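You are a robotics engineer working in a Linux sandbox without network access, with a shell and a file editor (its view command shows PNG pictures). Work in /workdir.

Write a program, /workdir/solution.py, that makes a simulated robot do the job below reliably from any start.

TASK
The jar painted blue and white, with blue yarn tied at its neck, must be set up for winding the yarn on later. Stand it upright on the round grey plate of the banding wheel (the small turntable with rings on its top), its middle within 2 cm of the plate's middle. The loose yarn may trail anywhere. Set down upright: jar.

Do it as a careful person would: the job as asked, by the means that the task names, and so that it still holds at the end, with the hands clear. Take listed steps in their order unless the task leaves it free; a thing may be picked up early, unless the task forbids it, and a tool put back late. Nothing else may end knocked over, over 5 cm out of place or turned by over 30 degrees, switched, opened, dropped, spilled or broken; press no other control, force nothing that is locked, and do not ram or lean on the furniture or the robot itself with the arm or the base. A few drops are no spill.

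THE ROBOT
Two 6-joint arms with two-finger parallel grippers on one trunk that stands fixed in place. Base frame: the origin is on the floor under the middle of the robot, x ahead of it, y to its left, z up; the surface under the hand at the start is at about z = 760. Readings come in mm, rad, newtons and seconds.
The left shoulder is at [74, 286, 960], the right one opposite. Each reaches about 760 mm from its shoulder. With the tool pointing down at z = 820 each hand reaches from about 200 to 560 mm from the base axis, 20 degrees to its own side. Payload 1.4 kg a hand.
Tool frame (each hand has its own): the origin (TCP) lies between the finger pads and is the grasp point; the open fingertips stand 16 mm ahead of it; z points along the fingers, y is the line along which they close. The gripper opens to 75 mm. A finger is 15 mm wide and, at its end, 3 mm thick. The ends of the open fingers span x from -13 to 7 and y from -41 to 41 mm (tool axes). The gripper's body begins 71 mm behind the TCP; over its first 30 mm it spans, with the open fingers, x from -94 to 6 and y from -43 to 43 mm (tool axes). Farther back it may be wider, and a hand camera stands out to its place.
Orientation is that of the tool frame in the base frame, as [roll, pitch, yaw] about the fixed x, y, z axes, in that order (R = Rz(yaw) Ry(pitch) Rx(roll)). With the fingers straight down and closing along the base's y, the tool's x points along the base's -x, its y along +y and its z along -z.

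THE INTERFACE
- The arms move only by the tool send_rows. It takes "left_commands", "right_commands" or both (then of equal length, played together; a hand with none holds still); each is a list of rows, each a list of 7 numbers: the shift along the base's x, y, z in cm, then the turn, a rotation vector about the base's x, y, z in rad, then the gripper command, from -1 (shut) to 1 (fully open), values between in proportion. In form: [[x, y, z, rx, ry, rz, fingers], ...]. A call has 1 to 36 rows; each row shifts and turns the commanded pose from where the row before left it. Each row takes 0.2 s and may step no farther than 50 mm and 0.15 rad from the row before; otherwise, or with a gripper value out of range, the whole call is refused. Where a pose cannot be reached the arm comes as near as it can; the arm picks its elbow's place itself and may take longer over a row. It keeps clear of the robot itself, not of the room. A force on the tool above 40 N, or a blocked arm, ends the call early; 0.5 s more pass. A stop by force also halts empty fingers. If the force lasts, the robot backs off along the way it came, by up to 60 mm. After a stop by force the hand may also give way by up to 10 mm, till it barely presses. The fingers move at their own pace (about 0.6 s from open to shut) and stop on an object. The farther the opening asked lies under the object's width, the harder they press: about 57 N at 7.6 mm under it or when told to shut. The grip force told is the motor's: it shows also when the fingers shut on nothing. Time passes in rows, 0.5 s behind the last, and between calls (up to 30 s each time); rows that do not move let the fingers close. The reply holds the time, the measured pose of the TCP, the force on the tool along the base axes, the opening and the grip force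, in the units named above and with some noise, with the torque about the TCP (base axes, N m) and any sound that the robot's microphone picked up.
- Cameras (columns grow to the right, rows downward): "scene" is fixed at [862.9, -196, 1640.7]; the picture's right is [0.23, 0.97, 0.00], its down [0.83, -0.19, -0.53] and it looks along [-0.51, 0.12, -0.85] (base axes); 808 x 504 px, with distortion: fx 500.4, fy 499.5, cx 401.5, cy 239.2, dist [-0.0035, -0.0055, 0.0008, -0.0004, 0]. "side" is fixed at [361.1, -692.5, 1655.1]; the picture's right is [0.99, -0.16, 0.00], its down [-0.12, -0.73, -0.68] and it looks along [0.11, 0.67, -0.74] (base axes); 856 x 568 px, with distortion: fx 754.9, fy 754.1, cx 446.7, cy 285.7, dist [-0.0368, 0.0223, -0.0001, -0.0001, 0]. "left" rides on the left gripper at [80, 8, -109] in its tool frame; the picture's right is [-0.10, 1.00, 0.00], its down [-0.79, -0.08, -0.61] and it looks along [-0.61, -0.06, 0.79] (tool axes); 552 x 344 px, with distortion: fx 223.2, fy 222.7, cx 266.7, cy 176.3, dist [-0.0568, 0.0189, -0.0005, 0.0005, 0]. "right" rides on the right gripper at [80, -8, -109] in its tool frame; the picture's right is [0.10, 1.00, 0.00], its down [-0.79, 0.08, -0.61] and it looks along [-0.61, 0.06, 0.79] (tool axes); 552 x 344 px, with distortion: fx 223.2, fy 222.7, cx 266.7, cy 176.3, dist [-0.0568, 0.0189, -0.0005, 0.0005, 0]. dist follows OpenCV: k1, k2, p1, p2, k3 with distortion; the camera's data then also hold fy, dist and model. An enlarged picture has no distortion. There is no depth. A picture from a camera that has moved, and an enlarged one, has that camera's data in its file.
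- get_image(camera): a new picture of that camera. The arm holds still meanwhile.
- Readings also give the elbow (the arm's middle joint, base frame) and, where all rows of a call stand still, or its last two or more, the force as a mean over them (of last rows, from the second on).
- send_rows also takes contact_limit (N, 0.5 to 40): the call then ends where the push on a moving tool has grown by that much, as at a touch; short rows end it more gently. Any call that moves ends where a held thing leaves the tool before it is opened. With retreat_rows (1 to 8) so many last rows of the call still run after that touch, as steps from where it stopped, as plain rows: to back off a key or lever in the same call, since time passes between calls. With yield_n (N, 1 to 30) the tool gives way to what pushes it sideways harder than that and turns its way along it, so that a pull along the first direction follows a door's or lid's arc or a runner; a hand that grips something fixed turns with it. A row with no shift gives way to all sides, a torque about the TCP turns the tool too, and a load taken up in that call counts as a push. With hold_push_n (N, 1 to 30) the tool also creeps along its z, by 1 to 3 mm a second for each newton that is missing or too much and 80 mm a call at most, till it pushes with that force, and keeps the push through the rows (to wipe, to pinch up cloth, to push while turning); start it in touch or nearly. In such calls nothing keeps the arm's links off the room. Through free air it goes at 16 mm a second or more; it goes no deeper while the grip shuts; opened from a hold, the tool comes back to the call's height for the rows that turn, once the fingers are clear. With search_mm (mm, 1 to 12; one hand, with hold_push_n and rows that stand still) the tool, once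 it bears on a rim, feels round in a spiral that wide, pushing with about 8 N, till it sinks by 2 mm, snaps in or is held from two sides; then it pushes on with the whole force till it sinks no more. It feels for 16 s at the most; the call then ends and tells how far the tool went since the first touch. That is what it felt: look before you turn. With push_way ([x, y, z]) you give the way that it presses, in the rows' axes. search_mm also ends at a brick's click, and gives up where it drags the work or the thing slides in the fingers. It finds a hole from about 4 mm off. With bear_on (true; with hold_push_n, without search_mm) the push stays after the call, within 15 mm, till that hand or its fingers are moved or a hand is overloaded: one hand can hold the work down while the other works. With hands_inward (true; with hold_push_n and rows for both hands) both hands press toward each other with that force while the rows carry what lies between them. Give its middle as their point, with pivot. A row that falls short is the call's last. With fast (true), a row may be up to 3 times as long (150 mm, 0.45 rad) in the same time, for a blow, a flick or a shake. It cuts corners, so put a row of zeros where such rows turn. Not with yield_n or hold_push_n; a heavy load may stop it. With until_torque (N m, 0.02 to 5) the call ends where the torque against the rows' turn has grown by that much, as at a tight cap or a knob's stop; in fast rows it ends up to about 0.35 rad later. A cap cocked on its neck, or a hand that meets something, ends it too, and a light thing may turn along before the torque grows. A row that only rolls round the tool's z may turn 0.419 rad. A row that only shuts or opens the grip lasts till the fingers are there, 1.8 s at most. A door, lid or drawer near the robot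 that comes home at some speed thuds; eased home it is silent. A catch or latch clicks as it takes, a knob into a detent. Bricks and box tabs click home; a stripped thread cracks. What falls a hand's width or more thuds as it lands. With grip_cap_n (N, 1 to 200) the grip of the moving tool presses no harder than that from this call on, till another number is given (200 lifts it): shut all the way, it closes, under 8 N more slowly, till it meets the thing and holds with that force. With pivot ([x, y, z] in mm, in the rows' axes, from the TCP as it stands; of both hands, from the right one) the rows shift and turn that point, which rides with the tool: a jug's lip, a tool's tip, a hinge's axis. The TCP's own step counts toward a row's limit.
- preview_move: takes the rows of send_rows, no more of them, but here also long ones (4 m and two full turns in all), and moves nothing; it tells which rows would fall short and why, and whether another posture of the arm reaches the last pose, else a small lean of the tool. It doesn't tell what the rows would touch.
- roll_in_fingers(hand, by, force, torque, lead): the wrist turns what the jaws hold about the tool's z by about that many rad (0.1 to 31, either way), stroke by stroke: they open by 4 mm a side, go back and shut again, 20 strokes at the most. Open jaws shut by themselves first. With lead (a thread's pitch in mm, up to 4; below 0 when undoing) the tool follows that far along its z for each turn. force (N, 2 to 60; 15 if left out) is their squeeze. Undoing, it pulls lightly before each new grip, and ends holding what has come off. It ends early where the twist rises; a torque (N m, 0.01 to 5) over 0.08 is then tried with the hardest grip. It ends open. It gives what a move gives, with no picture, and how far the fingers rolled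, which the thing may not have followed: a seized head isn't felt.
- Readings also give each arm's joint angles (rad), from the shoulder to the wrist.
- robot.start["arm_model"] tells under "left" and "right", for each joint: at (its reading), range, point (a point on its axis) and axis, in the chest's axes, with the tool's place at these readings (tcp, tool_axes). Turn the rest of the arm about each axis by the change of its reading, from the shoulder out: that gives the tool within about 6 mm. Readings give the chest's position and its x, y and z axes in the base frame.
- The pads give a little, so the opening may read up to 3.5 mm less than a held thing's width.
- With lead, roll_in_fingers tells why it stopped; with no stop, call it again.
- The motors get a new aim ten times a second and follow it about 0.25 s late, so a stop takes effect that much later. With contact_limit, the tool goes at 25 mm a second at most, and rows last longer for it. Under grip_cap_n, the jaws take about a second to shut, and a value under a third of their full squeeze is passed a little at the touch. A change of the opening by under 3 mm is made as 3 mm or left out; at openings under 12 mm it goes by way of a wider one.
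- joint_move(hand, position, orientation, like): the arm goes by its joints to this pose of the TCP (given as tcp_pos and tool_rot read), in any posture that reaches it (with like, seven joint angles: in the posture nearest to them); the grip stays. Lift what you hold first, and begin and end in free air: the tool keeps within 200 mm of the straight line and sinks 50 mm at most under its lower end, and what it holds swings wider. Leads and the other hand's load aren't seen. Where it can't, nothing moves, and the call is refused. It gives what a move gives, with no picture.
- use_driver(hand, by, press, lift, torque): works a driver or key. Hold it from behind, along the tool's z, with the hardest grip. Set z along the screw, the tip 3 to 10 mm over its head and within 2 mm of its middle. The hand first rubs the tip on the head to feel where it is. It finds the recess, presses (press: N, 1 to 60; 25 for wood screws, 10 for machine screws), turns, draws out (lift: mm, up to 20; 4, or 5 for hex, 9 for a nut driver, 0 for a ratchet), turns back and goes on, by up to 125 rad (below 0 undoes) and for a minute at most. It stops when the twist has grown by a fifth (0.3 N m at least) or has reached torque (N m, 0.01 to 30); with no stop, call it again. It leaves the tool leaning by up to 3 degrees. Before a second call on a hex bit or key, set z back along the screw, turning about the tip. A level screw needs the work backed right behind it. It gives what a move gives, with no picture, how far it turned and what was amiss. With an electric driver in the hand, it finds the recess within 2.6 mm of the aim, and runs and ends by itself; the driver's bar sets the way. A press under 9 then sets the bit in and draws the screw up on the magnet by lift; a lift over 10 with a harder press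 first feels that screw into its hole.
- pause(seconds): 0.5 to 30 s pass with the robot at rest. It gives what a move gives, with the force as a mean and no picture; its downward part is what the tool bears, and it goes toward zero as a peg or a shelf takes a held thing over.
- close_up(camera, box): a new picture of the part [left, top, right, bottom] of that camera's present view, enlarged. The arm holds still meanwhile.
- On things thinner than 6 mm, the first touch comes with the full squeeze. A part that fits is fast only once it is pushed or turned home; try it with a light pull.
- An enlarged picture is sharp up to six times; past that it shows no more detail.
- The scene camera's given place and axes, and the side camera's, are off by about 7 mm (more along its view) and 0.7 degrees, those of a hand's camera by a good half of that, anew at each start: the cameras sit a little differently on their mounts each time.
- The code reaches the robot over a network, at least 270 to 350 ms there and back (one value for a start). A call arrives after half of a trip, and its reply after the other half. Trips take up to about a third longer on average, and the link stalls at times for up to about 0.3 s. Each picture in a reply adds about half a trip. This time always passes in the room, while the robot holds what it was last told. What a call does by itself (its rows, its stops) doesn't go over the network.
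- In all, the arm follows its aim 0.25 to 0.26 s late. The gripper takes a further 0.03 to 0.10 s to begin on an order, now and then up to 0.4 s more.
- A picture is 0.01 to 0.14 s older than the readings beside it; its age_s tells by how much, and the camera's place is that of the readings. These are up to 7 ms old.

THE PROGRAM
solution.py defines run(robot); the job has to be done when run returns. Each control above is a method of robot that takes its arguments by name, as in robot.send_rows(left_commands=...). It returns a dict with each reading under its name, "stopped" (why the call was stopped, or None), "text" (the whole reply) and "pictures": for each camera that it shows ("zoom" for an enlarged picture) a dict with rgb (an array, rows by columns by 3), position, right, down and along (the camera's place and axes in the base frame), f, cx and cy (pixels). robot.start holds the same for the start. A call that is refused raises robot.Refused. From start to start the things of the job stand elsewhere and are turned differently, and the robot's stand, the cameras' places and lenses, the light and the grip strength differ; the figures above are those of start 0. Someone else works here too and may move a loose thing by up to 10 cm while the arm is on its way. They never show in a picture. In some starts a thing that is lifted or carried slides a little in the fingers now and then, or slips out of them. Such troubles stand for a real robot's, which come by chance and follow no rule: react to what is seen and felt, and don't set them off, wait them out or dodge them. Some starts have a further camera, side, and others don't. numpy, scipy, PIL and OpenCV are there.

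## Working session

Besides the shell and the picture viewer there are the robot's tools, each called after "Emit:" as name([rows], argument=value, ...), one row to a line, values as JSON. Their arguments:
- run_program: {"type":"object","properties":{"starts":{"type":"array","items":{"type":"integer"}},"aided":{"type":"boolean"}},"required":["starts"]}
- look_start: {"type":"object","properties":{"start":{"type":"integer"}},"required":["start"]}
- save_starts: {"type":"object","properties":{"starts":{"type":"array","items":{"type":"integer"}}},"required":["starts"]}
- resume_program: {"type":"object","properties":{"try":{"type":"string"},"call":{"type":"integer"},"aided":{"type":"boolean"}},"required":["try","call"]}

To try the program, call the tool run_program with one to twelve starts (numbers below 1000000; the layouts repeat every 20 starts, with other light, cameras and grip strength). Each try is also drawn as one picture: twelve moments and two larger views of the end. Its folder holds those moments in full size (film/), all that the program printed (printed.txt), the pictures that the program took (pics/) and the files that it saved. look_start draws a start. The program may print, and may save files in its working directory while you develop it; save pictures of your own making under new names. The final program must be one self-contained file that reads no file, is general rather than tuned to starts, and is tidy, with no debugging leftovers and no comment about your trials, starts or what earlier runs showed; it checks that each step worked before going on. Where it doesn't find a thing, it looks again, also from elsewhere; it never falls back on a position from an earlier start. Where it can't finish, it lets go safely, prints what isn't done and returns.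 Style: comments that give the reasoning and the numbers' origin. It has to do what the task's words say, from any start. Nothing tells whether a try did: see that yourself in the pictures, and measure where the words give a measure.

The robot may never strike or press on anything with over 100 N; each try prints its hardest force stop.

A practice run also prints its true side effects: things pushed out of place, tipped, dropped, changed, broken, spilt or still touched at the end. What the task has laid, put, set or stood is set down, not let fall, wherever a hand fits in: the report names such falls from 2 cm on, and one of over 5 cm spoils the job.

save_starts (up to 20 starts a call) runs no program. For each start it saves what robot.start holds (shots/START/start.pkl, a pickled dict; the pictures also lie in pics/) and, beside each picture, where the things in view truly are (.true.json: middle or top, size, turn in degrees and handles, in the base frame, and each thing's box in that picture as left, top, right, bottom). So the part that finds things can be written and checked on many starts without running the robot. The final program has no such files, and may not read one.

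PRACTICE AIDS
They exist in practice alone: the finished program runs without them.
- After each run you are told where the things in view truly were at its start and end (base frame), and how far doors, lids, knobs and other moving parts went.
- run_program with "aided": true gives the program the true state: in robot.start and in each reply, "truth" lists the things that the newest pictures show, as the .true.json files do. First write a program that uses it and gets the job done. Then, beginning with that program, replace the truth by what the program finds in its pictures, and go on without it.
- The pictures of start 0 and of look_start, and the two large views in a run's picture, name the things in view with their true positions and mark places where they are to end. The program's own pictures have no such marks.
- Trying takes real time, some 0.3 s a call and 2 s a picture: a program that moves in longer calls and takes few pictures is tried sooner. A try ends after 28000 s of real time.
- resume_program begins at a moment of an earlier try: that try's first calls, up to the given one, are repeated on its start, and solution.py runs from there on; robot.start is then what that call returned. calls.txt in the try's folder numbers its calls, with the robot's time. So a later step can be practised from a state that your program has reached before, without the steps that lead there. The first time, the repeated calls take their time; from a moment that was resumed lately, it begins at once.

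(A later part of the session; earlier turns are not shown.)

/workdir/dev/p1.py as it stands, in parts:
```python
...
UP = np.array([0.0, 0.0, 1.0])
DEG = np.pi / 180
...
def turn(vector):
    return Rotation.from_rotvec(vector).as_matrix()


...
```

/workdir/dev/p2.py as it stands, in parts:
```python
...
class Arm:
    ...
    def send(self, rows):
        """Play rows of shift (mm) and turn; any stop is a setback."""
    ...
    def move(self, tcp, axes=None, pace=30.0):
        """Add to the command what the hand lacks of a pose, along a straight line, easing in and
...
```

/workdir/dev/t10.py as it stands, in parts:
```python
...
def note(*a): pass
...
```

View /workdir/runs/030_start271821/film.png

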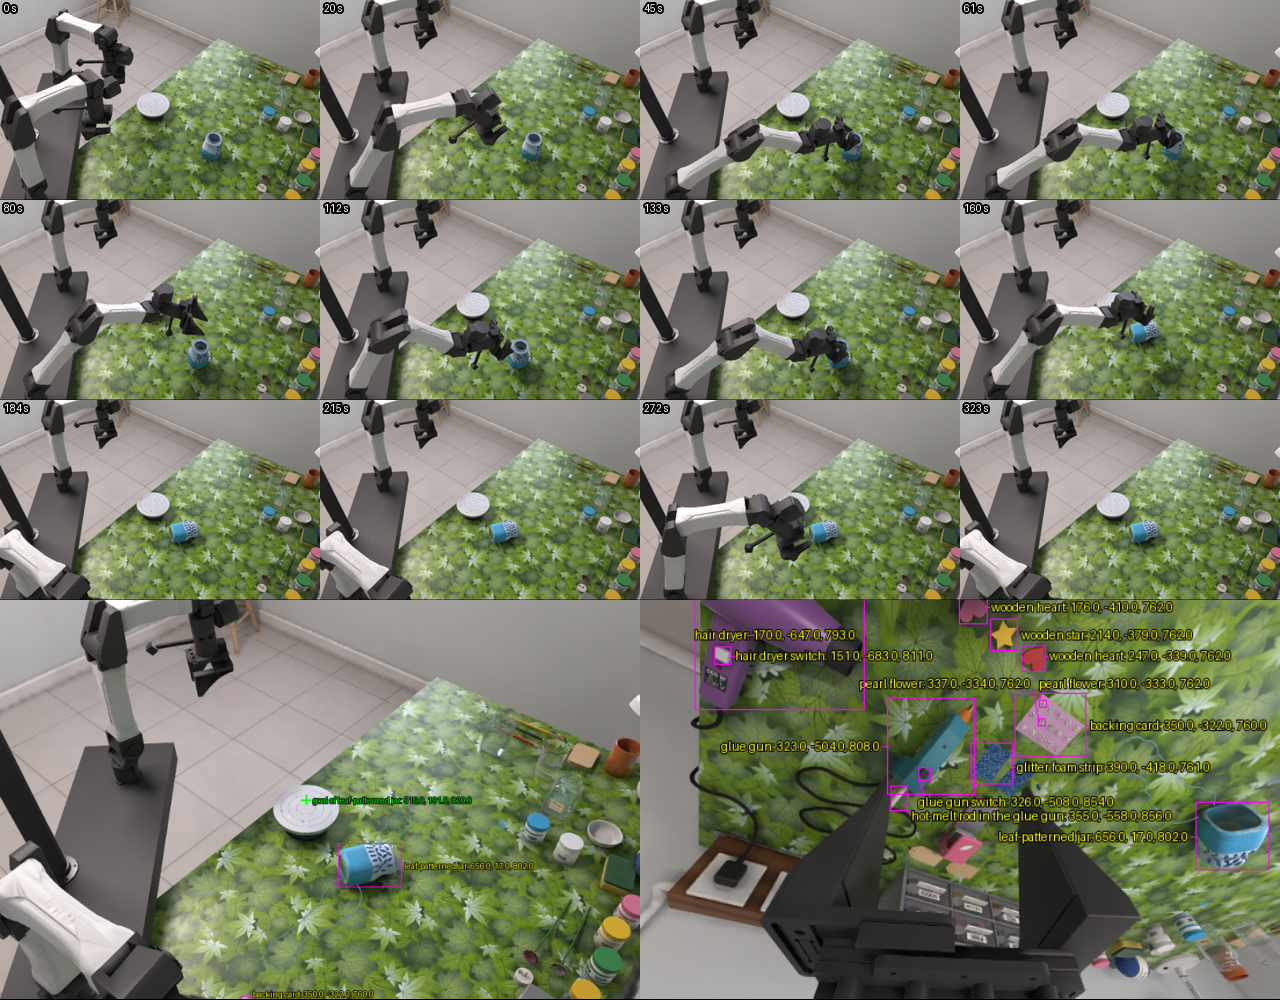

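```bash
cd /workdir; cut -c1-170 runs/030_start271821/calls.txt | head -150; ls runs/030_start271821 runs/030_start271821/pics | head -150 | tr '\n' ' '
```

```text
1 0.2 s get_image
2 0.9 s close_up
3 2.1 s close_up
4 2.8 s get_image
5 3.5 s close_up
6 4.5 s close_up
7 14.0 s send_rows
8 19.5 s send_rows
9 19.9 s get_image
10 20.9 s close_up
11 31.4 s send_rows
12 31.7 s close_up
13 34.6 s send_rows
14 35.0 s close_up
15 37.9 s send_rows
16 38.2 s close_up
17 40.4 s send_rows
18 40.8 s close_up
19 42.6 s send_rows
20 44.3 s send_rows
21 44.6 s close_up
22 45.2 s get_image
23 45.9 s close_up
24 46.5 s close_up
25 47.7 s get_image
26 48.5 s close_up
27 49.0 s close_up
28 51.2 s send_rows
29 52.8 s send_rows
30 54.5 s send_rows
31 56.2 s send_rows
32 57.9 s send_rows
33 59.5 s send_rows
34 61.2 s send_rows
35 61.5 s close_up
36 68.7 s send_rows
37 70.0 s send_rows
38 71.8 s send_rows
39 74.9 s send_rows
40 76.6 s send_rows
41 78.2 s send_rows
42 79.9 s send_rows
43 81.5 s send_rows
44 81.9 s close_up
45 90.3 s send_rows
46 90.7 s get_image
47 91.4 s close_up
48 92.3 s close_up
49 93.0 s get_image
50 93.7 s close_up
51 94.6 s close_up
52 102.3 s send_rows
53 102.7 s get_image
54 103.8 s close_up
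55 112.4 s send_rows
56 112.7 s close_up
57 115.4 s send_rows
58 115.7 s close_up
59 118.2 s send_rows
60 118.5 s close_up
61 120.6 s send_rows
62 121.0 s close_up
63 122.8 s send_rows
64 124.5 s send_rows
65 126.1 s send_rows
66 127.8 s send_rows
67 129.5 s send_rows
68 130.9 s send_rows
69 132.6 s send_rows
70 132.9 s close_up
71 133.7 s get_image
72 134.4 s close_up
73 134.9 s close_up
74 136.0 s get_image
75 136.8 s close_up
76 137.3 s close_up
77 139.5 s send_rows
78 141.2 s send_rows
79 142.9 s send_rows
80 144.6 s send_rows
81 146.2 s send_rows
82 147.9 s send_rows
83 148.2 s close_up
84 149.9 s send_rows
85 150.2 s close_up
86 154.3 s send_rows
87 155.6 s send_rows
88 157.4 s send_rows
89 160.5 s send_rows
90 162.1 s send_rows
91 163.8 s send_rows
92 165.5 s send_rows
93 167.1 s send_rows
94 168.8 s send_rows
95 169.1 s close_up
96 171.4 s send_rows
97 175.6 s send_rows
98 183.7 s send_rows
99 184.0 s get_image
100 184.7 s close_up
101 185.8 s close_up
102 186.7 s get_image
103 187.3 s close_up
104 188.4 s close_up
105 189.6 s get_image
106 190.2 s close_up
107 191.4 s close_up
108 192.2 s get_image
109 193.1 s close_up
110 194.3 s close_up
111 201.9 s send_rows
112 202.2 s get_image
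113 205.3 s send_rows
114 208.4 s send_rows
115 215.1 s send_rows
116 221.7 s send_rows
117 222.1 s get_image
118 225.5 s send_rows
119 228.5 s send_rows
120 235.2 s send_rows
121 243.3 s send_rows
122 243.6 s get_image
123 246.7 s send_rows
124 249.8 s send_rows
125 257.9 s send_rows
126 264.2 s send_rows
127 264.5 s get_image
128 268.2 s send_rows
129 272.2 s send_rows
130 278.5 s send_rows
131 284.8 s send_rows
132 285.1 s get_image
133 288.7 s send_rows
134 292.6 s send_rows
135 298.8 s send_rows
136 306.9 s send_rows
137 307.3 s get_image
138 311.1 s send_rows
139 314.9 s send_rows
140 323.0 s send_rows
runs/030_start271821: calls.txt film film.png pics printed.txt solution.py  runs/030_start271821/pics: 000_left.json 000_left.png 000_right.json 000_right.png 000_scene.json 000_scene.png 000_side.json 000_side.png 001_scene.json 001_scene.png 002_zoom.json 002_zoom.png 003_zoom.json 003_zoom.png 004_side.json 004_side.png 005_zoom.json 005_zoom.png 006_zoom.json 006_zoom.png 011_right.json 011_right.png 012_zoom.json 012_zoom.png 015_zoom.json 015_zoom.png 017_zoom.json 017_zoom.png 020_zoom.json 020_zoom.png 022_zoom.json 022_zoom.png 026_zoom.json 026_zoom.png 027_scene.json 027_scene.png 028_zoom.json 028_zoom.png 029_zoom.json 029_zoom.png 030_side.json 030_side.png 031_zoom.json 031_zoom.png 032_zoom.json 032_zoom.png 043_zoom.json 043_zoom.png 055_zoom.json 055_zoom.png 058_scene.json 058_scene.png 059_zoom.json 059_zoom.png 060_zoom.json 060_zoom.png 061_side.json 061_side.png 062_zoom.json 062_zoom.png 063_zoom.json 063_zoom.png 066_right.json 066_right.png 067_zoom.json 067_zoom.png 070_zoom.json 070_zoom.png 072_zoom.json 072_zoom.png 074_zoom.json 074_zoom.png 077_zoom.json 077_zoom.png 086_zoom.json 086_zoom.png 088_scene.json 088_scene.png 089_zoom.json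 089_zoom.png 090_zoom.json 090_zoom.png 091_side.json 091_side.png 092_zoom.json 092_zoom.png 093_zoom.json 093_zoom.png 101_zoom.json 101_zoom.png 104_zoom.json 104_zoom.png 115_zoom.json 115_zoom.png 121_scene.json 121_scene.png 122_zoom.json 122_zoom.png 123_zoom.json 123_zoom.png 124_side.json 124_side.png 125_zoom.json 125_zoom.png 126_zoom.json 126_zoom.png 127_scene.json 127_scene.png 128_zoom.json 128_zoom.png 129_zoom.json 129_zoom.png 130_side.json 130_side.png 131_zoom.json 131_zoom.png 132_zoom.json 132_zoom.png 135_right.json 135_right.png 141_left.json 141_left.png 148_right.json 148_right.png 154_right.json 154_right.png 160_left.json 160_left.png 167_right.json 167_right.png 
```

View /workdir/runs/030_start845184/film.png

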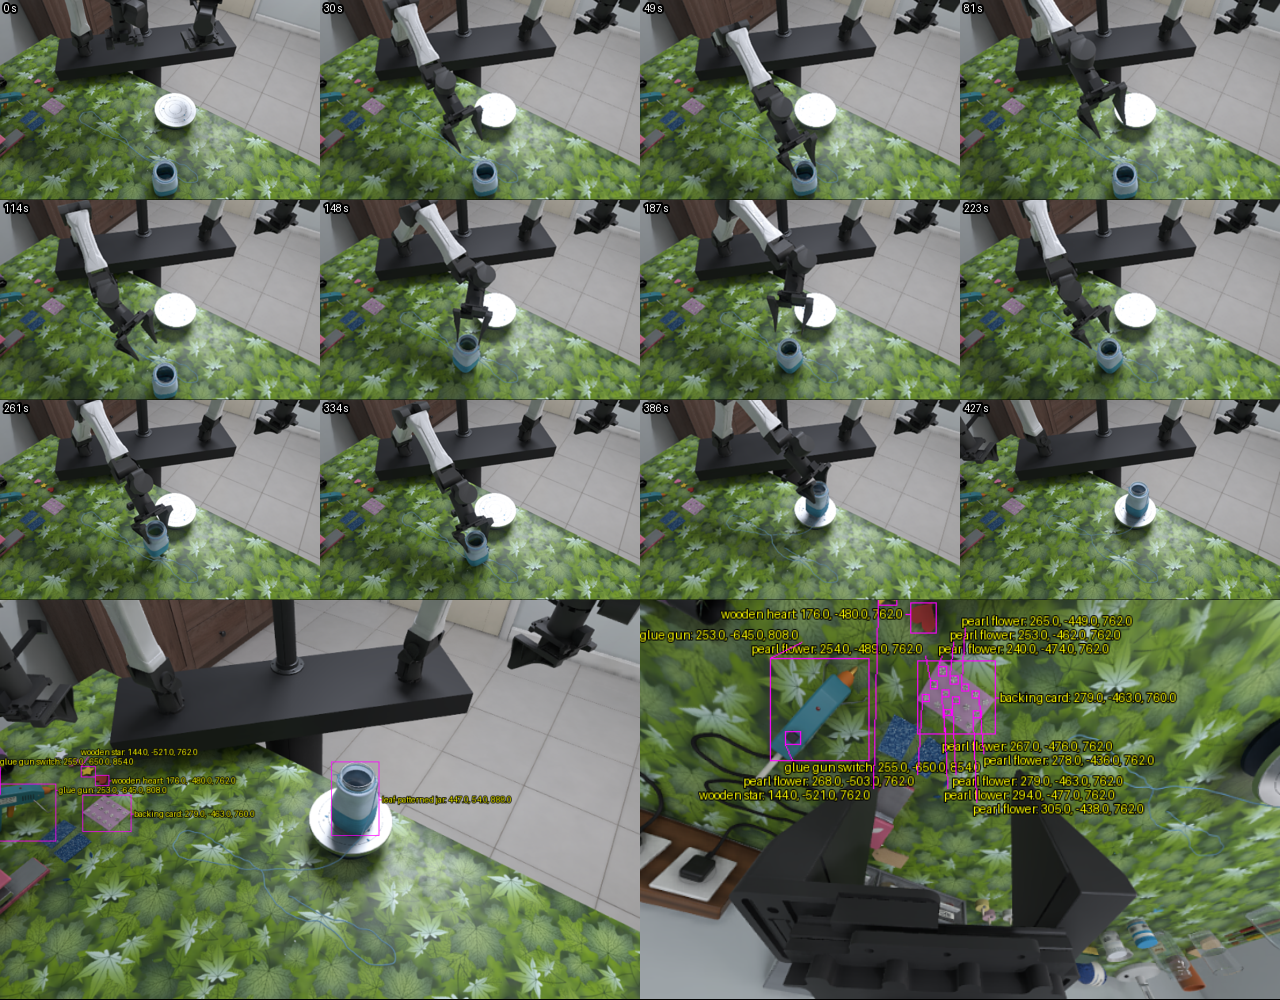

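```bash
cd /workdir; cat > solution.py <<'E'
def run(robot):
    r = robot.start
    def show(r):
        print(r['time'], r.get('stopped'), r['right_tcp_pos'], r['right_tool_rot'], r['right_width'], r['right_wrist_force'])
        for t in r.get('truth', []):
            if t['name'] == 'leaf-patterned jar': print('   ', t)
    show(r)
    print(r['text'])
    for c in ('scene', 'side', 'right'):
        show(robot.get_image(camera=c))
E
```

```text
(no output)
```

Emit:
resume_program(try="030_start271821", call=86, aided=true)

```text
start 271821: the program crashed; ended at 155 s after 1 calls; force stops 0; side effects: jar tipped; picture: runs/031_start271821/film.png
truly, at the start (base frame, mm): leaf-patterned jar middle [763.0, -89.0, 827.0], turned 55.0 degrees; banding wheel top [516.0, 191.0, 820.0], turned -135.0 degrees; banding wheel head middle [516.0, 191.0, 814.0], turned to -0.0 degrees (shut 0.0, open 360.0); banding wheel middle [516.0, 191.0, 781.0], turned -135.0 degrees; pearl flower middle [323.0, -320.0, 762.0], turned -84.0 degrees; wooden heart middle [247.0, -339.0, 762.0], turned -135.0 degrees; pearl flower middle [310.0, -333.0, 762.0], turned -67.0 degrees; backing card middle [350.0, -322.0, 760.0], turned -135.0 degrees; pearl flower middle [325.0, -347.0, 762.0], turned 18.0 degrees; pearl flower middle [339.0, -361.0, 762.0], turned 103.0 degrees; wooden star middle [214.0, -379.0, 762.0], turned -110.0 degrees; wooden heart middle [176.0, -410.0, 762.0], turned -85.0 degrees; glitter foam strip middle [431.0, -382.0, 761.0], turned -138.0 degrees; glitter foam strip middle [390.0, -418.0, 761.0], turned -132.0 degrees; glue gun switch middle [326.0, -508.0, 854.0], slid to 0.0 (shut 0.0, open 13.0); wooden star middle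 [145.0, -450.0, 762.0], turned -60.0 degrees
truly, at the end (base frame, mm): leaf-patterned jar middle [656.0, 20.0, 802.0], turned -78.0 degrees; banding wheel top [516.0, 191.0, 820.0], turned -135.0 degrees; length of yarn middle [606.0, -1.0, 765.0]; banding wheel head middle [516.0, 191.0, 814.0], turned to -0.0 degrees (shut 0.0, open 360.0); banding wheel middle [516.0, 191.0, 781.0], turned -135.0 degrees; white tea light button middle [930.0, -270.0, 779.0], slid to -0.0 (shut 0.0, open 2.0); cloth daisy middle [1041.0, -168.0, 781.0], turned -137.0 degrees; electric tea light middle [937.0, -279.0, 778.0], turned -143.0 degrees; electric tea light middle [871.0, -346.0, 778.0], turned -119.0 degrees
truly, parts that move: banding wheel head turns from 0 (shut) to 360 (open) degrees: -0 at the start, -0 to -0 on the way, -0 at the end; glue gun switch slides from 0 (shut) to 13 (open) mm: 0 at the start, 0 to 0 on the way, 0 at the end; leaf punch lever turns from 0 (shut) to 14 (open) degrees: -0 at the start, -0 to -0 on the way, -0 at the end; white tea light button slides from 0 (shut) to 2 (open) mm: -0 at the start, -0 to -0 on the way, -0 at the end; pink tea light button slides from 0 (shut) to 2 (open) mm: -0 at the start, -0 to -0 on the way, -0 at the end; hot-melt rod in the glue gun slides from 0 (shut) to 46 (open) mm: 0 at the start, 0 to 0 on the way, 0 at the end; glue gun trigger turns from 0 (shut) to 22 (open) degrees: -0 at the start, -0 to -0 on the way, -0 at the end
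154.3 stopped in row 11 (right hand): the held thing left the tool; the commanded pose is now the measured one [638.2, 10.0, 935.8] [-2.944, 1.414, -2.426] 0.0 [-2.2, -1.2, 0.0]
    {'name': 'leaf-patterned jar', 'centre': [655.0, 25.0, 802.0], 'size': [81.0, 81.0, 135.0], 'yaw': -78.0, 'tilt': 92, 'foot_top_z': [758.0, 847.0]}
time: 154.3
left_tcp_pos: [250.4, 469.3, 1020.1]
left_tool_rot: [3.137, 0.002, -2.84]
left_wrist_force: [-0.7, -0.7, -0.2]
left_wrist_torque: [0.0, -0.03, -0.01]
left_width: 75.1
left_gripper_force: 0.0
left_joint angles: [-0.661, 0.096, 0.0, 1.566, 1.477, 1.576, -0.361]
left_elbow: [96.1, 328.1, 1223.0]
right_tcp_pos: [638.2, 10.0, 935.8]
right_tool_rot: [-2.944, 1.414, -2.426]
right_wrist_force: [-2.2, -1.2, 0.0]
right_wrist_torque: [-0.02, 0.0, -0.02]
right_width: 0.0
right_gripper_force: 41.6
right_joint angles: [0.487, 0.796, 0.0, 1.55, -0.62, 1.545, -0.035]
right_elbow: [244.1, -202.0, 1144.9]
right joints allow a turn about the tool's z of: [2.094, -1.92]
chest position: [-0.0, 0.0, 960.1]
chest axes: [[1.0, 0.0, 0.0], [0.0, 1.0, 0.0], [0.0, 0.0, 1.0]]
stopped in row 11 (right hand): the held thing left the tool; the commanded pose is now the measured one
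Traceback (most recent call last):
  File "solution.py", line 10, in run
    show(robot.get_image(camera=c))
    ~~~~^^^^^^^^^^^^^^^^^^^^^^^^^^^
  File "solution.py", line 4, in show
    print(r['time'], r.get('stopped'), r['right_tcp_pos'], r['right_tool_rot'], r['right_width'], r['right_wrist_force'])
          ~^^^^^^^^
KeyError: 'time'
```

```bash
cd /workdir; cat > solution.py <<'E'
def run(robot):
    r = robot.start
    print(list(r))
    def show(r):
        print(r.get('time'), r.get('stopped'), r.get('right_tcp_pos'), r.get('right_tool_rot'), r.get('right_width'), r.get('right_gripper_force'))
        for t in r.get('truth', []):
            if t['name'] == 'leaf-patterned jar': print('   ', t)
    show(r)
    show(robot.send_rows(right_commands=[[0,0,0,0,0,0,-1]]))
E
cat > /tmp/m.py <<'E'
from PIL import Image
import sys
fs=sys.argv[2:]
ims=[Image.open(f).convert('RGB') for f in fs]
H=400
ims=[i.resize((int(i.width*H/i.height),H)) for i in ims]
o=Image.new('RGB',(sum(i.width for i in ims),H));x=0
for i in ims:o.paste(i,(x,0));x+=i.width
o.save(sys.argv[1])
E
cd runs/030_start271821/pics; python /tmp/m.py /tmp/a.png 086_zoom.png 101_zoom.png 104_zoom.png 093_zoom.png
```

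```text
(no output)
```

Emit:
resume_program(try="030_start271821", call=84, aided=true)

```text
start 271821: the program ran to its end; ended at 151 s after 1 calls; force stops 0; side effects: jar is still touched; picture: runs/032_start271821/film.png
truly, at the start (base frame, mm): leaf-patterned jar middle [763.0, -89.0, 827.0], turned 55.0 degrees; banding wheel top [516.0, 191.0, 820.0], turned -135.0 degrees; banding wheel head middle [516.0, 191.0, 814.0], turned to -0.0 degrees (shut 0.0, open 360.0); banding wheel middle [516.0, 191.0, 781.0], turned -135.0 degrees; pearl flower middle [323.0, -320.0, 762.0], turned -84.0 degrees; wooden heart middle [247.0, -339.0, 762.0], turned -135.0 degrees; pearl flower middle [310.0, -333.0, 762.0], turned -67.0 degrees; backing card middle [350.0, -322.0, 760.0], turned -135.0 degrees; pearl flower middle [325.0, -347.0, 762.0], turned 18.0 degrees; pearl flower middle [339.0, -361.0, 762.0], turned 103.0 degrees; wooden star middle [214.0, -379.0, 762.0], turned -110.0 degrees; wooden heart middle [176.0, -410.0, 762.0], turned -85.0 degrees; glitter foam strip middle [431.0, -382.0, 761.0], turned -138.0 degrees; glitter foam strip middle [390.0, -418.0, 761.0], turned -132.0 degrees; glue gun switch middle [326.0, -508.0, 854.0], slid to 0.0 (shut 0.0, open 13.0); wooden star middle [145.0, -450.0, 762.0], turned -60.0 degrees
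truly, at the end (base frame, mm): leaf-patterned jar middle [699.0, -129.0, 860.0], turned 15.0 degrees; banding wheel top [516.0, 191.0, 820.0], turned -135.0 degrees; length of yarn middle [614.0, -36.0, 772.0]; white tea light button middle [930.0, -270.0, 779.0], slid to -0.0 (shut 0.0, open 2.0); electric tea light middle [871.0, -346.0, 778.0], turned -119.0 degrees; electric tea light middle [937.0, -279.0, 778.0], turned -143.0 degrees; pink tea light button middle [916.0, -326.0, 779.0], slid to -0.0 (shut 0.0, open 2.0); cloth daisy middle [1041.0, -168.0, 781.0], turned -137.0 degrees; electric tea light middle [925.0, -334.0, 778.0], turned -131.0 degrees; wooden bead middle [846.0, -419.0, 922.0], turned -135.0 degrees; wooden bead middle [830.0, -436.0, 922.0], turned -135.0 degrees; blue ribbon reel middle [846.0, -436.0, 850.0], turned -45.0 degrees; wooden bead middle [813.0, -453.0, 922.0], turned -135.0 degrees; wooden bead middle [796.0, -470.0, 922.0], turned -135.0 degrees; red ribbon reel middle [846.0, -436.0, 780.0], turned -135.0 degrees; blue ribbon reel middle [815.0, -473.0, 850.0], turned -45.0 degrees
truly, parts that move: banding wheel head turns from 0 (shut) to 360 (open) degrees: -0 at the start, -0 to -0 on the way, -0 at the end; glue gun switch slides from 0 (shut) to 13 (open) mm: 0 at the start, 0 to 0 on the way, 0 at the end; leaf punch lever turns from 0 (shut) to 14 (open) degrees: -0 at the start, -0 to -0 on the way, -0 at the end; white tea light button slides from 0 (shut) to 2 (open) mm: -0 at the start, -0 to -0 on the way, -0 at the end; pink tea light button slides from 0 (shut) to 2 (open) mm: -0 at the start, -0 to -0 on the way, -0 at the end; hot-melt rod in the glue gun slides from 0 (shut) to 46 (open) mm: 0 at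 the start, 0 to 0 on the way, 0 at the end; glue gun trigger turns from 0 (shut) to 22 (open) degrees: -0 at the start, -0 to -0 on the way, -0 at the end
['stopped', 'text', 'time', 'left_tcp_pos', 'left_tool_rot', 'left_wrist_force', 'left_wrist_torque', 'left_width', 'left_gripper_force', 'left_joint angles', 'left_elbow', 'right_tcp_pos', 'right_tool_rot', 'right_wrist_force', 'right_wrist_torque', 'right_width', 'right_gripper_force', 'right_joint angles', 'right_elbow', "right joints allow a turn about the tool's z of", 'chest position', 'chest axes', 'truth', 'pictures', 'arm_model']
149.9 None [698.9, -124.9, 903.2] [-3.082, 1.321, -2.717] 72.5 54.0
    {'name': 'leaf-patterned jar', 'centre': [700.0, -128.0, 860.0], 'size': [81.0, 81.0, 135.0], 'yaw': 15.0, 'tilt': 1, 'foot_top_z': [792.0, 928.0]}
150.9 None [699.0, -125.3, 903.2] [-3.082, 1.321, -2.719] 72.5 54.3
    {'name': 'leaf-patterned jar', 'centre': [699.0, -128.0, 860.0], 'size': [81.0, 81.0, 135.0], 'yaw': 15.0, 'tilt': 1, 'foot_top_z': [792.0, 928.0]}
```

View /tmp/a.png

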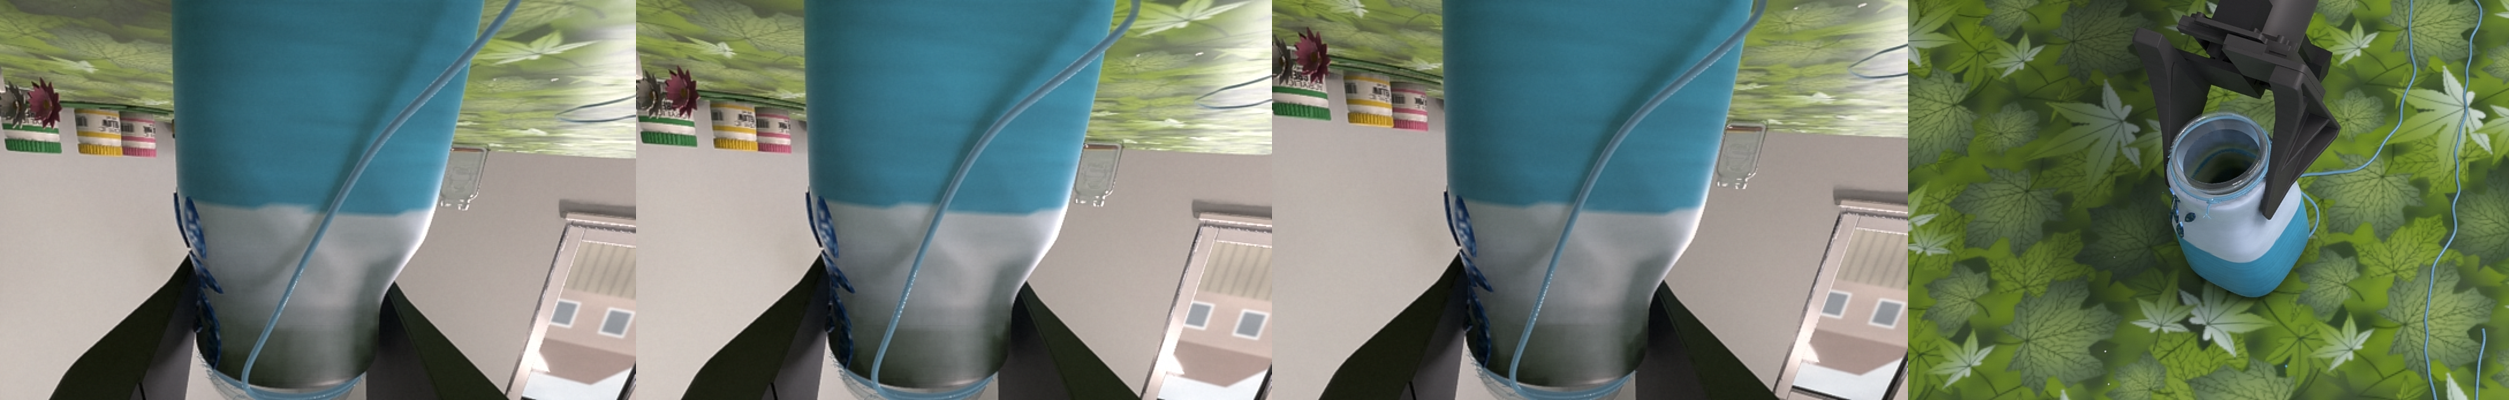

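```bash
cd /workdir; cat > dev/probe.py <<'E'

def run(robot):
    np.set_printoptions(precision=1, suppress=True)
    arm = Arm(robot, NAME); arm.grip = -1.0
    def show(tag):
        r = arm.reading
        t = [t for t in r.get('truth', []) if t['name'] == 'leaf-patterned jar']
        print(tag, r['time'], r['stopped'] and r['stopped'][:20], arm.tcp, arm.width, r[NAME + '_gripper_force'], t and (t[0]['centre'], t[0]['tilt'], t[0]['yaw'], t[0]['foot_top_z']))
    show('start')
    arm.grip = GRIP
    if CAP or GRIP != -1:
        kw = {'grip_cap_n': CAP} if CAP else {}
        arm.reading = robot.send_rows(**{NAME + '_commands': [[0,0,0,0,0,0,GRIP]]}, **kw); show('grip')
    for goal, rot in GOALS:
        try:
            arm.move(arm.tcp + np.array(goal), turn(rot * DEG * UP) @ arm.axes, PACE)
        except Setback as e:
            show('stop'); arm.send([np.zeros(6)] * 4); show('after'); break
        show('moved')
E
cat > dev/pb.sh <<'E'
#!/bin/sh
cd /workdir; (cat dev/p1.py dev/p2.py | grep -v '^ *note('; echo "NAME='right'; GRIP=-1.0; CAP=0; PACE=20; GOALS=[((-101,176,-4),14),((0,0,65),0)]"; echo "$1"; cat dev/probe.py) > solution.py
E
chmod +x dev/pb.sh; dev/pb.sh ""
```

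```text
(no output)
```

Emit:
resume_program(try="030_start271821", call=84, aided=true)

```text
start 271821: the program ran to its end; ended at 155 s after 2 calls; force stops 0; side effects: leaf-patterned jar was let fall 3 cm into its place; picture: runs/033_start271821/film.png
truly, at the start (base frame, mm): leaf-patterned jar middle [763.0, -89.0, 827.0], turned 55.0 degrees; banding wheel top [516.0, 191.0, 820.0], turned -135.0 degrees; banding wheel head middle [516.0, 191.0, 814.0], turned to -0.0 degrees (shut 0.0, open 360.0); banding wheel middle [516.0, 191.0, 781.0], turned -135.0 degrees; pearl flower middle [323.0, -320.0, 762.0], turned -84.0 degrees; wooden heart middle [247.0, -339.0, 762.0], turned -135.0 degrees; pearl flower middle [310.0, -333.0, 762.0], turned -67.0 degrees; backing card middle [350.0, -322.0, 760.0], turned -135.0 degrees; pearl flower middle [325.0, -347.0, 762.0], turned 18.0 degrees; pearl flower middle [339.0, -361.0, 762.0], turned 103.0 degrees; wooden star middle [214.0, -379.0, 762.0], turned -110.0 degrees; wooden heart middle [176.0, -410.0, 762.0], turned -85.0 degrees; glitter foam strip middle [431.0, -382.0, 761.0], turned -138.0 degrees; glitter foam strip middle [390.0, -418.0, 761.0], turned -132.0 degrees; glue gun switch middle [326.0, -508.0, 854.0], slid to 0.0 (shut 0.0, open 13.0); wooden star middle [145.0, -450.0, 762.0], turned -60.0 degrees
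truly, at the end (base frame, mm): leaf-patterned jar middle [652.0, -36.0, 827.0], turned 48.0 degrees; banding wheel top [516.0, 191.0, 820.0], turned -135.0 degrees; length of yarn middle [611.0, -29.0, 767.0]; banding wheel head middle [516.0, 191.0, 814.0], turned to -0.0 degrees (shut 0.0, open 360.0); banding wheel middle [516.0, 191.0, 781.0], turned -135.0 degrees; white tea light button middle [930.0, -270.0, 779.0], slid to -0.0 (shut 0.0, open 2.0); electric tea light middle [937.0, -279.0, 778.0], turned -143.0 degrees; cloth daisy middle [1041.0, -168.0, 781.0], turned -137.0 degrees; electric tea light middle [871.0, -346.0, 778.0], turned -119.0 degrees
truly, parts that move: banding wheel head turns from 0 (shut) to 360 (open) degrees: -0 at the start, -0 to -0 on the way, -0 at the end; glue gun switch slides from 0 (shut) to 13 (open) mm: 0 at the start, 0 to 0 on the way, 0 at the end; white tea light button slides from 0 (shut) to 2 (open) mm: -0 at the start, -0 to -0 on the way, -0 at the end; pink tea light button slides from 0 (shut) to 2 (open) mm: -0 at the start, -0 to -0 on the way, -0 at the end
start 149.9 None [ 698.9 -124.9  903.2] 72.5 54.0 ([700.0, -128.0, 860.0], 1, 15.0, [792.0, 928.0])
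stop 153.4 stopped in row 11 (r [631.6   9.7 933.3] 0.0 41.0 ([652.0, -36.0, 827.0], 0, 48.0, [760.0, 895.0])
after 155.1 None [631.6   9.7 933.3] 0.0 41.7 ([652.0, -36.0, 827.0], 0, 48.0, [760.0, 895.0])
```

```bash
cd /workdir; dev/pb.sh "PACE=8"
```

```text
(no output)
```

Emit:
resume_program(try="030_start271821", call=84, aided=true)

```text
start 271821: the program ran to its end; ended at 157 s after 2 calls; force stops 0; side effects: none; picture: runs/034_start271821/film.png
truly, at the start (base frame, mm): leaf-patterned jar middle [763.0, -89.0, 827.0], turned 55.0 degrees; banding wheel top [516.0, 191.0, 820.0], turned -135.0 degrees; banding wheel head middle [516.0, 191.0, 814.0], turned to -0.0 degrees (shut 0.0, open 360.0); banding wheel middle [516.0, 191.0, 781.0], turned -135.0 degrees; pearl flower middle [323.0, -320.0, 762.0], turned -84.0 degrees; wooden heart middle [247.0, -339.0, 762.0], turned -135.0 degrees; pearl flower middle [310.0, -333.0, 762.0], turned -67.0 degrees; backing card middle [350.0, -322.0, 760.0], turned -135.0 degrees; pearl flower middle [325.0, -347.0, 762.0], turned 18.0 degrees; pearl flower middle [339.0, -361.0, 762.0], turned 103.0 degrees; wooden star middle [214.0, -379.0, 762.0], turned -110.0 degrees; wooden heart middle [176.0, -410.0, 762.0], turned -85.0 degrees; glitter foam strip middle [431.0, -382.0, 761.0], turned -138.0 degrees; glitter foam strip middle [390.0, -418.0, 761.0], turned -132.0 degrees; glue gun switch middle [326.0, -508.0, 854.0], slid to 0.0 (shut 0.0, open 13.0); wooden star middle [145.0, -450.0, 762.0], turned -60.0 degrees
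truly, at the end (base frame, mm): leaf-patterned jar middle [651.0, -46.0, 828.0], turned 36.0 degrees; banding wheel top [516.0, 191.0, 820.0], turned -135.0 degrees; length of yarn middle [610.0, -29.0, 767.0]; banding wheel head middle [516.0, 191.0, 814.0], turned to -0.0 degrees (shut 0.0, open 360.0); banding wheel middle [516.0, 191.0, 781.0], turned -135.0 degrees; white tea light button middle [930.0, -270.0, 779.0], slid to -0.0 (shut 0.0, open 2.0); electric tea light middle [937.0, -279.0, 778.0], turned -143.0 degrees; cloth daisy middle [1041.0, -168.0, 781.0], turned -137.0 degrees; electric tea light middle [871.0, -346.0, 778.0], turned -119.0 degrees; pink tea light button middle [916.0, -326.0, 779.0], slid to -0.0 (shut 0.0, open 2.0); electric tea light middle [925.0, -334.0, 778.0], turned -131.0 degrees; wooden bead middle [830.0, -436.0, 922.0], turned -135.0 degrees
truly, parts that move: banding wheel head turns from 0 (shut) to 360 (open) degrees: -0 at the start, -0 to -0 on the way, -0 at the end; glue gun switch slides from 0 (shut) to 13 (open) mm: 0 at the start, 0 to 0 on the way, 0 at the end; white tea light button slides from 0 (shut) to 2 (open) mm: -0 at the start, -0 to -0 on the way, -0 at the end; pink tea light button slides from 0 (shut) to 2 (open) mm: -0 at the start, -0 to -0 on the way, -0 at the end
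start 149.9 None [ 698.9 -124.9  903.2] 72.5 54.0 ([700.0, -128.0, 860.0], 1, 15.0, [792.0, 928.0])
stop 155.3 stopped in row 20 (r [648.9 -21.1 929. ] 0.0 41.0 ([651.0, -46.0, 828.0], 1, 36.0, [760.0, 897.0])
after 156.9 None [648.9 -21.1 929. ] 0.0 41.7 ([651.0, -46.0, 828.0], 1, 36.0, [760.0, 897.0])
```

```bash
cd /workdir; dev/pb.sh "PACE=8; GRIP=0.70"
```

```text
(no output)
```

Emit:
resume_program(try="030_start271821", call=84, aided=true)

```text
start 271821: the program ran to its end; ended at 158 s after 3 calls; force stops 0; side effects: leaf-patterned jar was let fall 3 cm into its place; picture: runs/035_start271821/film.png
truly, at the start (base frame, mm): leaf-patterned jar middle [763.0, -89.0, 827.0], turned 55.0 degrees; banding wheel top [516.0, 191.0, 820.0], turned -135.0 degrees; banding wheel head middle [516.0, 191.0, 814.0], turned to -0.0 degrees (shut 0.0, open 360.0); banding wheel middle [516.0, 191.0, 781.0], turned -135.0 degrees; pearl flower middle [323.0, -320.0, 762.0], turned -84.0 degrees; wooden heart middle [247.0, -339.0, 762.0], turned -135.0 degrees; pearl flower middle [310.0, -333.0, 762.0], turned -67.0 degrees; backing card middle [350.0, -322.0, 760.0], turned -135.0 degrees; pearl flower middle [325.0, -347.0, 762.0], turned 18.0 degrees; pearl flower middle [339.0, -361.0, 762.0], turned 103.0 degrees; wooden star middle [214.0, -379.0, 762.0], turned -110.0 degrees; wooden heart middle [176.0, -410.0, 762.0], turned -85.0 degrees; glitter foam strip middle [431.0, -382.0, 761.0], turned -138.0 degrees; glitter foam strip middle [390.0, -418.0, 761.0], turned -132.0 degrees; glue gun switch middle [326.0, -508.0, 854.0], slid to 0.0 (shut 0.0, open 13.0); wooden star middle [145.0, -450.0, 762.0], turned -60.0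 degrees
truly, at the end (base frame, mm): leaf-patterned jar middle [657.0, -49.0, 829.0], turned 34.0 degrees; banding wheel top [516.0, 191.0, 820.0], turned -135.0 degrees; length of yarn middle [610.0, -30.0, 767.0]; banding wheel head middle [516.0, 191.0, 814.0], turned to -0.0 degrees (shut 0.0, open 360.0); banding wheel middle [516.0, 191.0, 781.0], turned -135.0 degrees; white tea light button middle [930.0, -270.0, 779.0], slid to -0.0 (shut 0.0, open 2.0); electric tea light middle [937.0, -279.0, 778.0], turned -143.0 degrees; cloth daisy middle [1041.0, -168.0, 781.0], turned -137.0 degrees; electric tea light middle [871.0, -346.0, 778.0], turned -119.0 degrees; pink tea light button middle [916.0, -326.0, 779.0], slid to -0.0 (shut 0.0, open 2.0); electric tea light middle [925.0, -334.0, 778.0], turned -131.0 degrees; wooden bead middle [830.0, -436.0, 922.0], turned -135.0 degrees
truly, parts that move: banding wheel head turns from 0 (shut) to 360 (open) degrees: -0 at the start, -0 to -0 on the way, -0 at the end; glue gun switch slides from 0 (shut) to 13 (open) mm: 0 at the start, 0 to 0 on the way, 0 at the end; white tea light button slides from 0 (shut) to 2 (open) mm: -0 at the start, -0 to -0 on the way, -0 at the end; pink tea light button slides from 0 (shut) to 2 (open) mm: -0 at the start, -0 to -0 on the way, -0 at the end
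start 149.9 None [ 698.9 -124.9  903.2] 72.5 54.0 ([700.0, -128.0, 860.0], 1, 15.0, [792.0, 928.0])
grip 150.9 None [ 699.  -125.3  903.2] 72.5 54.3 ([699.0, -128.0, 860.0], 1, 15.0, [792.0, 928.0])
stop 156.2 stopped in row 20 (r [649.1 -20.7 934.1] 63.3 0.0 ([656.0, -49.0, 829.0], 1, 34.0, [760.0, 897.0])
after 157.8 None [649.1 -20.8 934.2] 63.3 0.1 ([657.0, -49.0, 829.0], 1, 34.0, [760.0, 897.0])
```

```bash
cd /workdir; dev/pb.sh "PACE=30; GOALS=[((-101,176,-12),14)]"
```

```text
(no output)
```

Emit:
resume_program(try="030_start271821", call=84, aided=true)

```text
start 271821: the program ran to its end; ended at 154 s after 2 calls; force stops 0; side effects: jar tipped; leaf-patterned jar was let fall 3 cm into its place; picture: runs/036_start271821/film.png
truly, at the start (base frame, mm): leaf-patterned jar middle [763.0, -89.0, 827.0], turned 55.0 degrees; banding wheel top [516.0, 191.0, 820.0], turned -135.0 degrees; banding wheel head middle [516.0, 191.0, 814.0], turned to -0.0 degrees (shut 0.0, open 360.0); banding wheel middle [516.0, 191.0, 781.0], turned -135.0 degrees; pearl flower middle [323.0, -320.0, 762.0], turned -84.0 degrees; wooden heart middle [247.0, -339.0, 762.0], turned -135.0 degrees; pearl flower middle [310.0, -333.0, 762.0], turned -67.0 degrees; backing card middle [350.0, -322.0, 760.0], turned -135.0 degrees; pearl flower middle [325.0, -347.0, 762.0], turned 18.0 degrees; pearl flower middle [339.0, -361.0, 762.0], turned 103.0 degrees; wooden star middle [214.0, -379.0, 762.0], turned -110.0 degrees; wooden heart middle [176.0, -410.0, 762.0], turned -85.0 degrees; glitter foam strip middle [431.0, -382.0, 761.0], turned -138.0 degrees; glitter foam strip middle [390.0, -418.0, 761.0], turned -132.0 degrees; glue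 gun switch middle [326.0, -508.0, 854.0], slid to 0.0 (shut 0.0, open 13.0); wooden star middle [145.0, -450.0, 762.0], turned -60.0 degrees
truly, at the end (base frame, mm): leaf-patterned jar middle [640.0, 58.0, 802.0], turned -16.0 degrees; banding wheel top [516.0, 191.0, 820.0], turned -135.0 degrees; length of yarn middle [604.0, -6.0, 765.0]; banding wheel head middle [516.0, 191.0, 814.0], turned to -0.0 degrees (shut 0.0, open 360.0); banding wheel middle [516.0, 191.0, 781.0], turned -135.0 degrees
truly, parts that move: banding wheel head turns from 0 (shut) to 360 (open) degrees: -0 at the start, -0 to -0 on the way, -0 at the end; glue gun switch slides from 0 (shut) to 13 (open) mm: 0 at the start, 0 to 0 on the way, 0 at the end; white tea light button slides from 0 (shut) to 2 (open) mm: -0 at the start, -0 to -0 on the way, -0 at the end; pink tea light button slides from 0 (shut) to 2 (open) mm: -0 at the start, -0 to -0 on the way, -0 at the end
start 149.9 None [ 698.9 -124.9  903.2] 72.5 54.0 ([700.0, -128.0, 860.0], 1, 15.0, [792.0, 928.0])
stop 152.5 stopped in row 9 (ri [619.6  35.8 930.4] 0.0 41.0 ([624.0, 26.0, 829.0], 57, -11.0, [754.0, 904.0])
after 154.2 None [619.4  36.2 930.4] 0.0 41.5 ([640.0, 58.0, 802.0], 89, -16.0, [760.0, 844.0])
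```

```bash
cd /workdir; dev/pb.sh "PACE=9; GOALS=[((-101,176,-12),14)]"
```

```text
(no output)
```

Emit:
resume_program(try="030_start271821", call=84, aided=true)

```text
start 271821: the program ran to its end; ended at 158 s after 1 calls; force stops 0; side effects: jar is still touched; picture: runs/037_start271821/film.png
truly, at the start (base frame, mm): leaf-patterned jar middle [763.0, -89.0, 827.0], turned 55.0 degrees; banding wheel top [516.0, 191.0, 820.0], turned -135.0 degrees; banding wheel head middle [516.0, 191.0, 814.0], turned to -0.0 degrees (shut 0.0, open 360.0); banding wheel middle [516.0, 191.0, 781.0], turned -135.0 degrees; pearl flower middle [323.0, -320.0, 762.0], turned -84.0 degrees; wooden heart middle [247.0, -339.0, 762.0], turned -135.0 degrees; pearl flower middle [310.0, -333.0, 762.0], turned -67.0 degrees; backing card middle [350.0, -322.0, 760.0], turned -135.0 degrees; pearl flower middle [325.0, -347.0, 762.0], turned 18.0 degrees; pearl flower middle [339.0, -361.0, 762.0], turned 103.0 degrees; wooden star middle [214.0, -379.0, 762.0], turned -110.0 degrees; wooden heart middle [176.0, -410.0, 762.0], turned -85.0 degrees; glitter foam strip middle [431.0, -382.0, 761.0], turned -138.0 degrees; glitter foam strip middle [390.0, -418.0, 761.0], turned -132.0 degrees; glue gun switch middle [326.0, -508.0, 854.0], slid to 0.0 (shut 0.0, open 13.0); wooden star middle [145.0, -450.0, 762.0], turned -60.0 degrees
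truly, at the end (base frame, mm): leaf-patterned jar middle [611.0, 41.0, 829.0], turned 36.0 degrees; banding wheel top [516.0, 191.0, 820.0], turned -135.0 degrees; length of yarn middle [601.0, -6.0, 768.0]; banding wheel head middle [516.0, 191.0, 814.0], turned to -0.0 degrees (shut 0.0, open 360.0); banding wheel middle [516.0, 191.0, 781.0], turned -135.0 degrees
truly, parts that move: banding wheel head turns from 0 (shut) to 360 (open) degrees: -0 at the start, -0 to -0 on the way, -0 at the end; glue gun switch slides from 0 (shut) to 13 (open) mm: 0 at the start, 0 to 0 on the way, 0 at the end; white tea light button slides from 0 (shut) to 2 (open) mm: -0 at the start, -0 to -0 on the way, -0 at the end; pink tea light button slides from 0 (shut) to 2 (open) mm: -0 at the start, -0 to -0 on the way, -0 at the end
start 149.9 None [ 698.9 -124.9  903.2] 72.5 54.0 ([700.0, -128.0, 860.0], 1, 15.0, [792.0, 928.0])
moved 158.0 None [604.7  48.2 912.6] 63.6 53.4 ([611.0, 41.0, 829.0], 2, 36.0, [760.0, 898.0])
```

```bash
cd /workdir; dev/pb.sh "PACE=9; GOALS=[((-101,176,-30),14)]"
```

```text
(no output)
```

Emit:
resume_program(try="030_start271821", call=84, aided=true)

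```text
start 271821: the program ran to its end; ended at 158 s after 1 calls; force stops 0; side effects: jar is still touched; picture: runs/038_start271821/film.png
truly, at the start (base frame, mm): leaf-patterned jar middle [763.0, -89.0, 827.0], turned 55.0 degrees; banding wheel top [516.0, 191.0, 820.0], turned -135.0 degrees; banding wheel head middle [516.0, 191.0, 814.0], turned to -0.0 degrees (shut 0.0, open 360.0); banding wheel middle [516.0, 191.0, 781.0], turned -135.0 degrees; pearl flower middle [323.0, -320.0, 762.0], turned -84.0 degrees; wooden heart middle [247.0, -339.0, 762.0], turned -135.0 degrees; pearl flower middle [310.0, -333.0, 762.0], turned -67.0 degrees; backing card middle [350.0, -322.0, 760.0], turned -135.0 degrees; pearl flower middle [325.0, -347.0, 762.0], turned 18.0 degrees; pearl flower middle [339.0, -361.0, 762.0], turned 103.0 degrees; wooden star middle [214.0, -379.0, 762.0], turned -110.0 degrees; wooden heart middle [176.0, -410.0, 762.0], turned -85.0 degrees; glitter foam strip middle [431.0, -382.0, 761.0], turned -138.0 degrees; glitter foam strip middle [390.0, -418.0, 761.0], turned -132.0 degrees; glue gun switch middle [326.0, -508.0, 854.0], slid to 0.0 (shut 0.0, open 13.0); wooden star middle [145.0, -450.0, 762.0], turned -60.0 degrees
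truly, at the end (base frame, mm): leaf-patterned jar middle [608.0, 38.0, 829.0], turned 32.0 degrees; banding wheel top [516.0, 191.0, 820.0], turned -135.0 degrees; length of yarn middle [600.0, -6.0, 768.0]; banding wheel head middle [516.0, 191.0, 814.0], turned to -0.0 degrees (shut 0.0, open 360.0); banding wheel middle [516.0, 191.0, 781.0], turned -135.0 degrees
truly, parts that move: banding wheel head turns from 0 (shut) to 360 (open) degrees: -0 at the start, -0 to -0 on the way, -0 at the end; glue gun switch slides from 0 (shut) to 13 (open) mm: 0 at the start, 0 to 0 on the way, 0 at the end; white tea light button slides from 0 (shut) to 2 (open) mm: -0 at the start, -0 to -0 on the way, -0 at the end; pink tea light button slides from 0 (shut) to 2 (open) mm: -0 at the start, -0 to -0 on the way, -0 at the end
start 149.9 None [ 698.9 -124.9  903.2] 72.5 54.0 ([700.0, -128.0, 860.0], 1, 15.0, [792.0, 928.0])
moved 158.0 None [605.5  47.7 900.8] 69.9 52.7 ([608.0, 38.0, 829.0], 2, 32.0, [760.0, 898.0])
```

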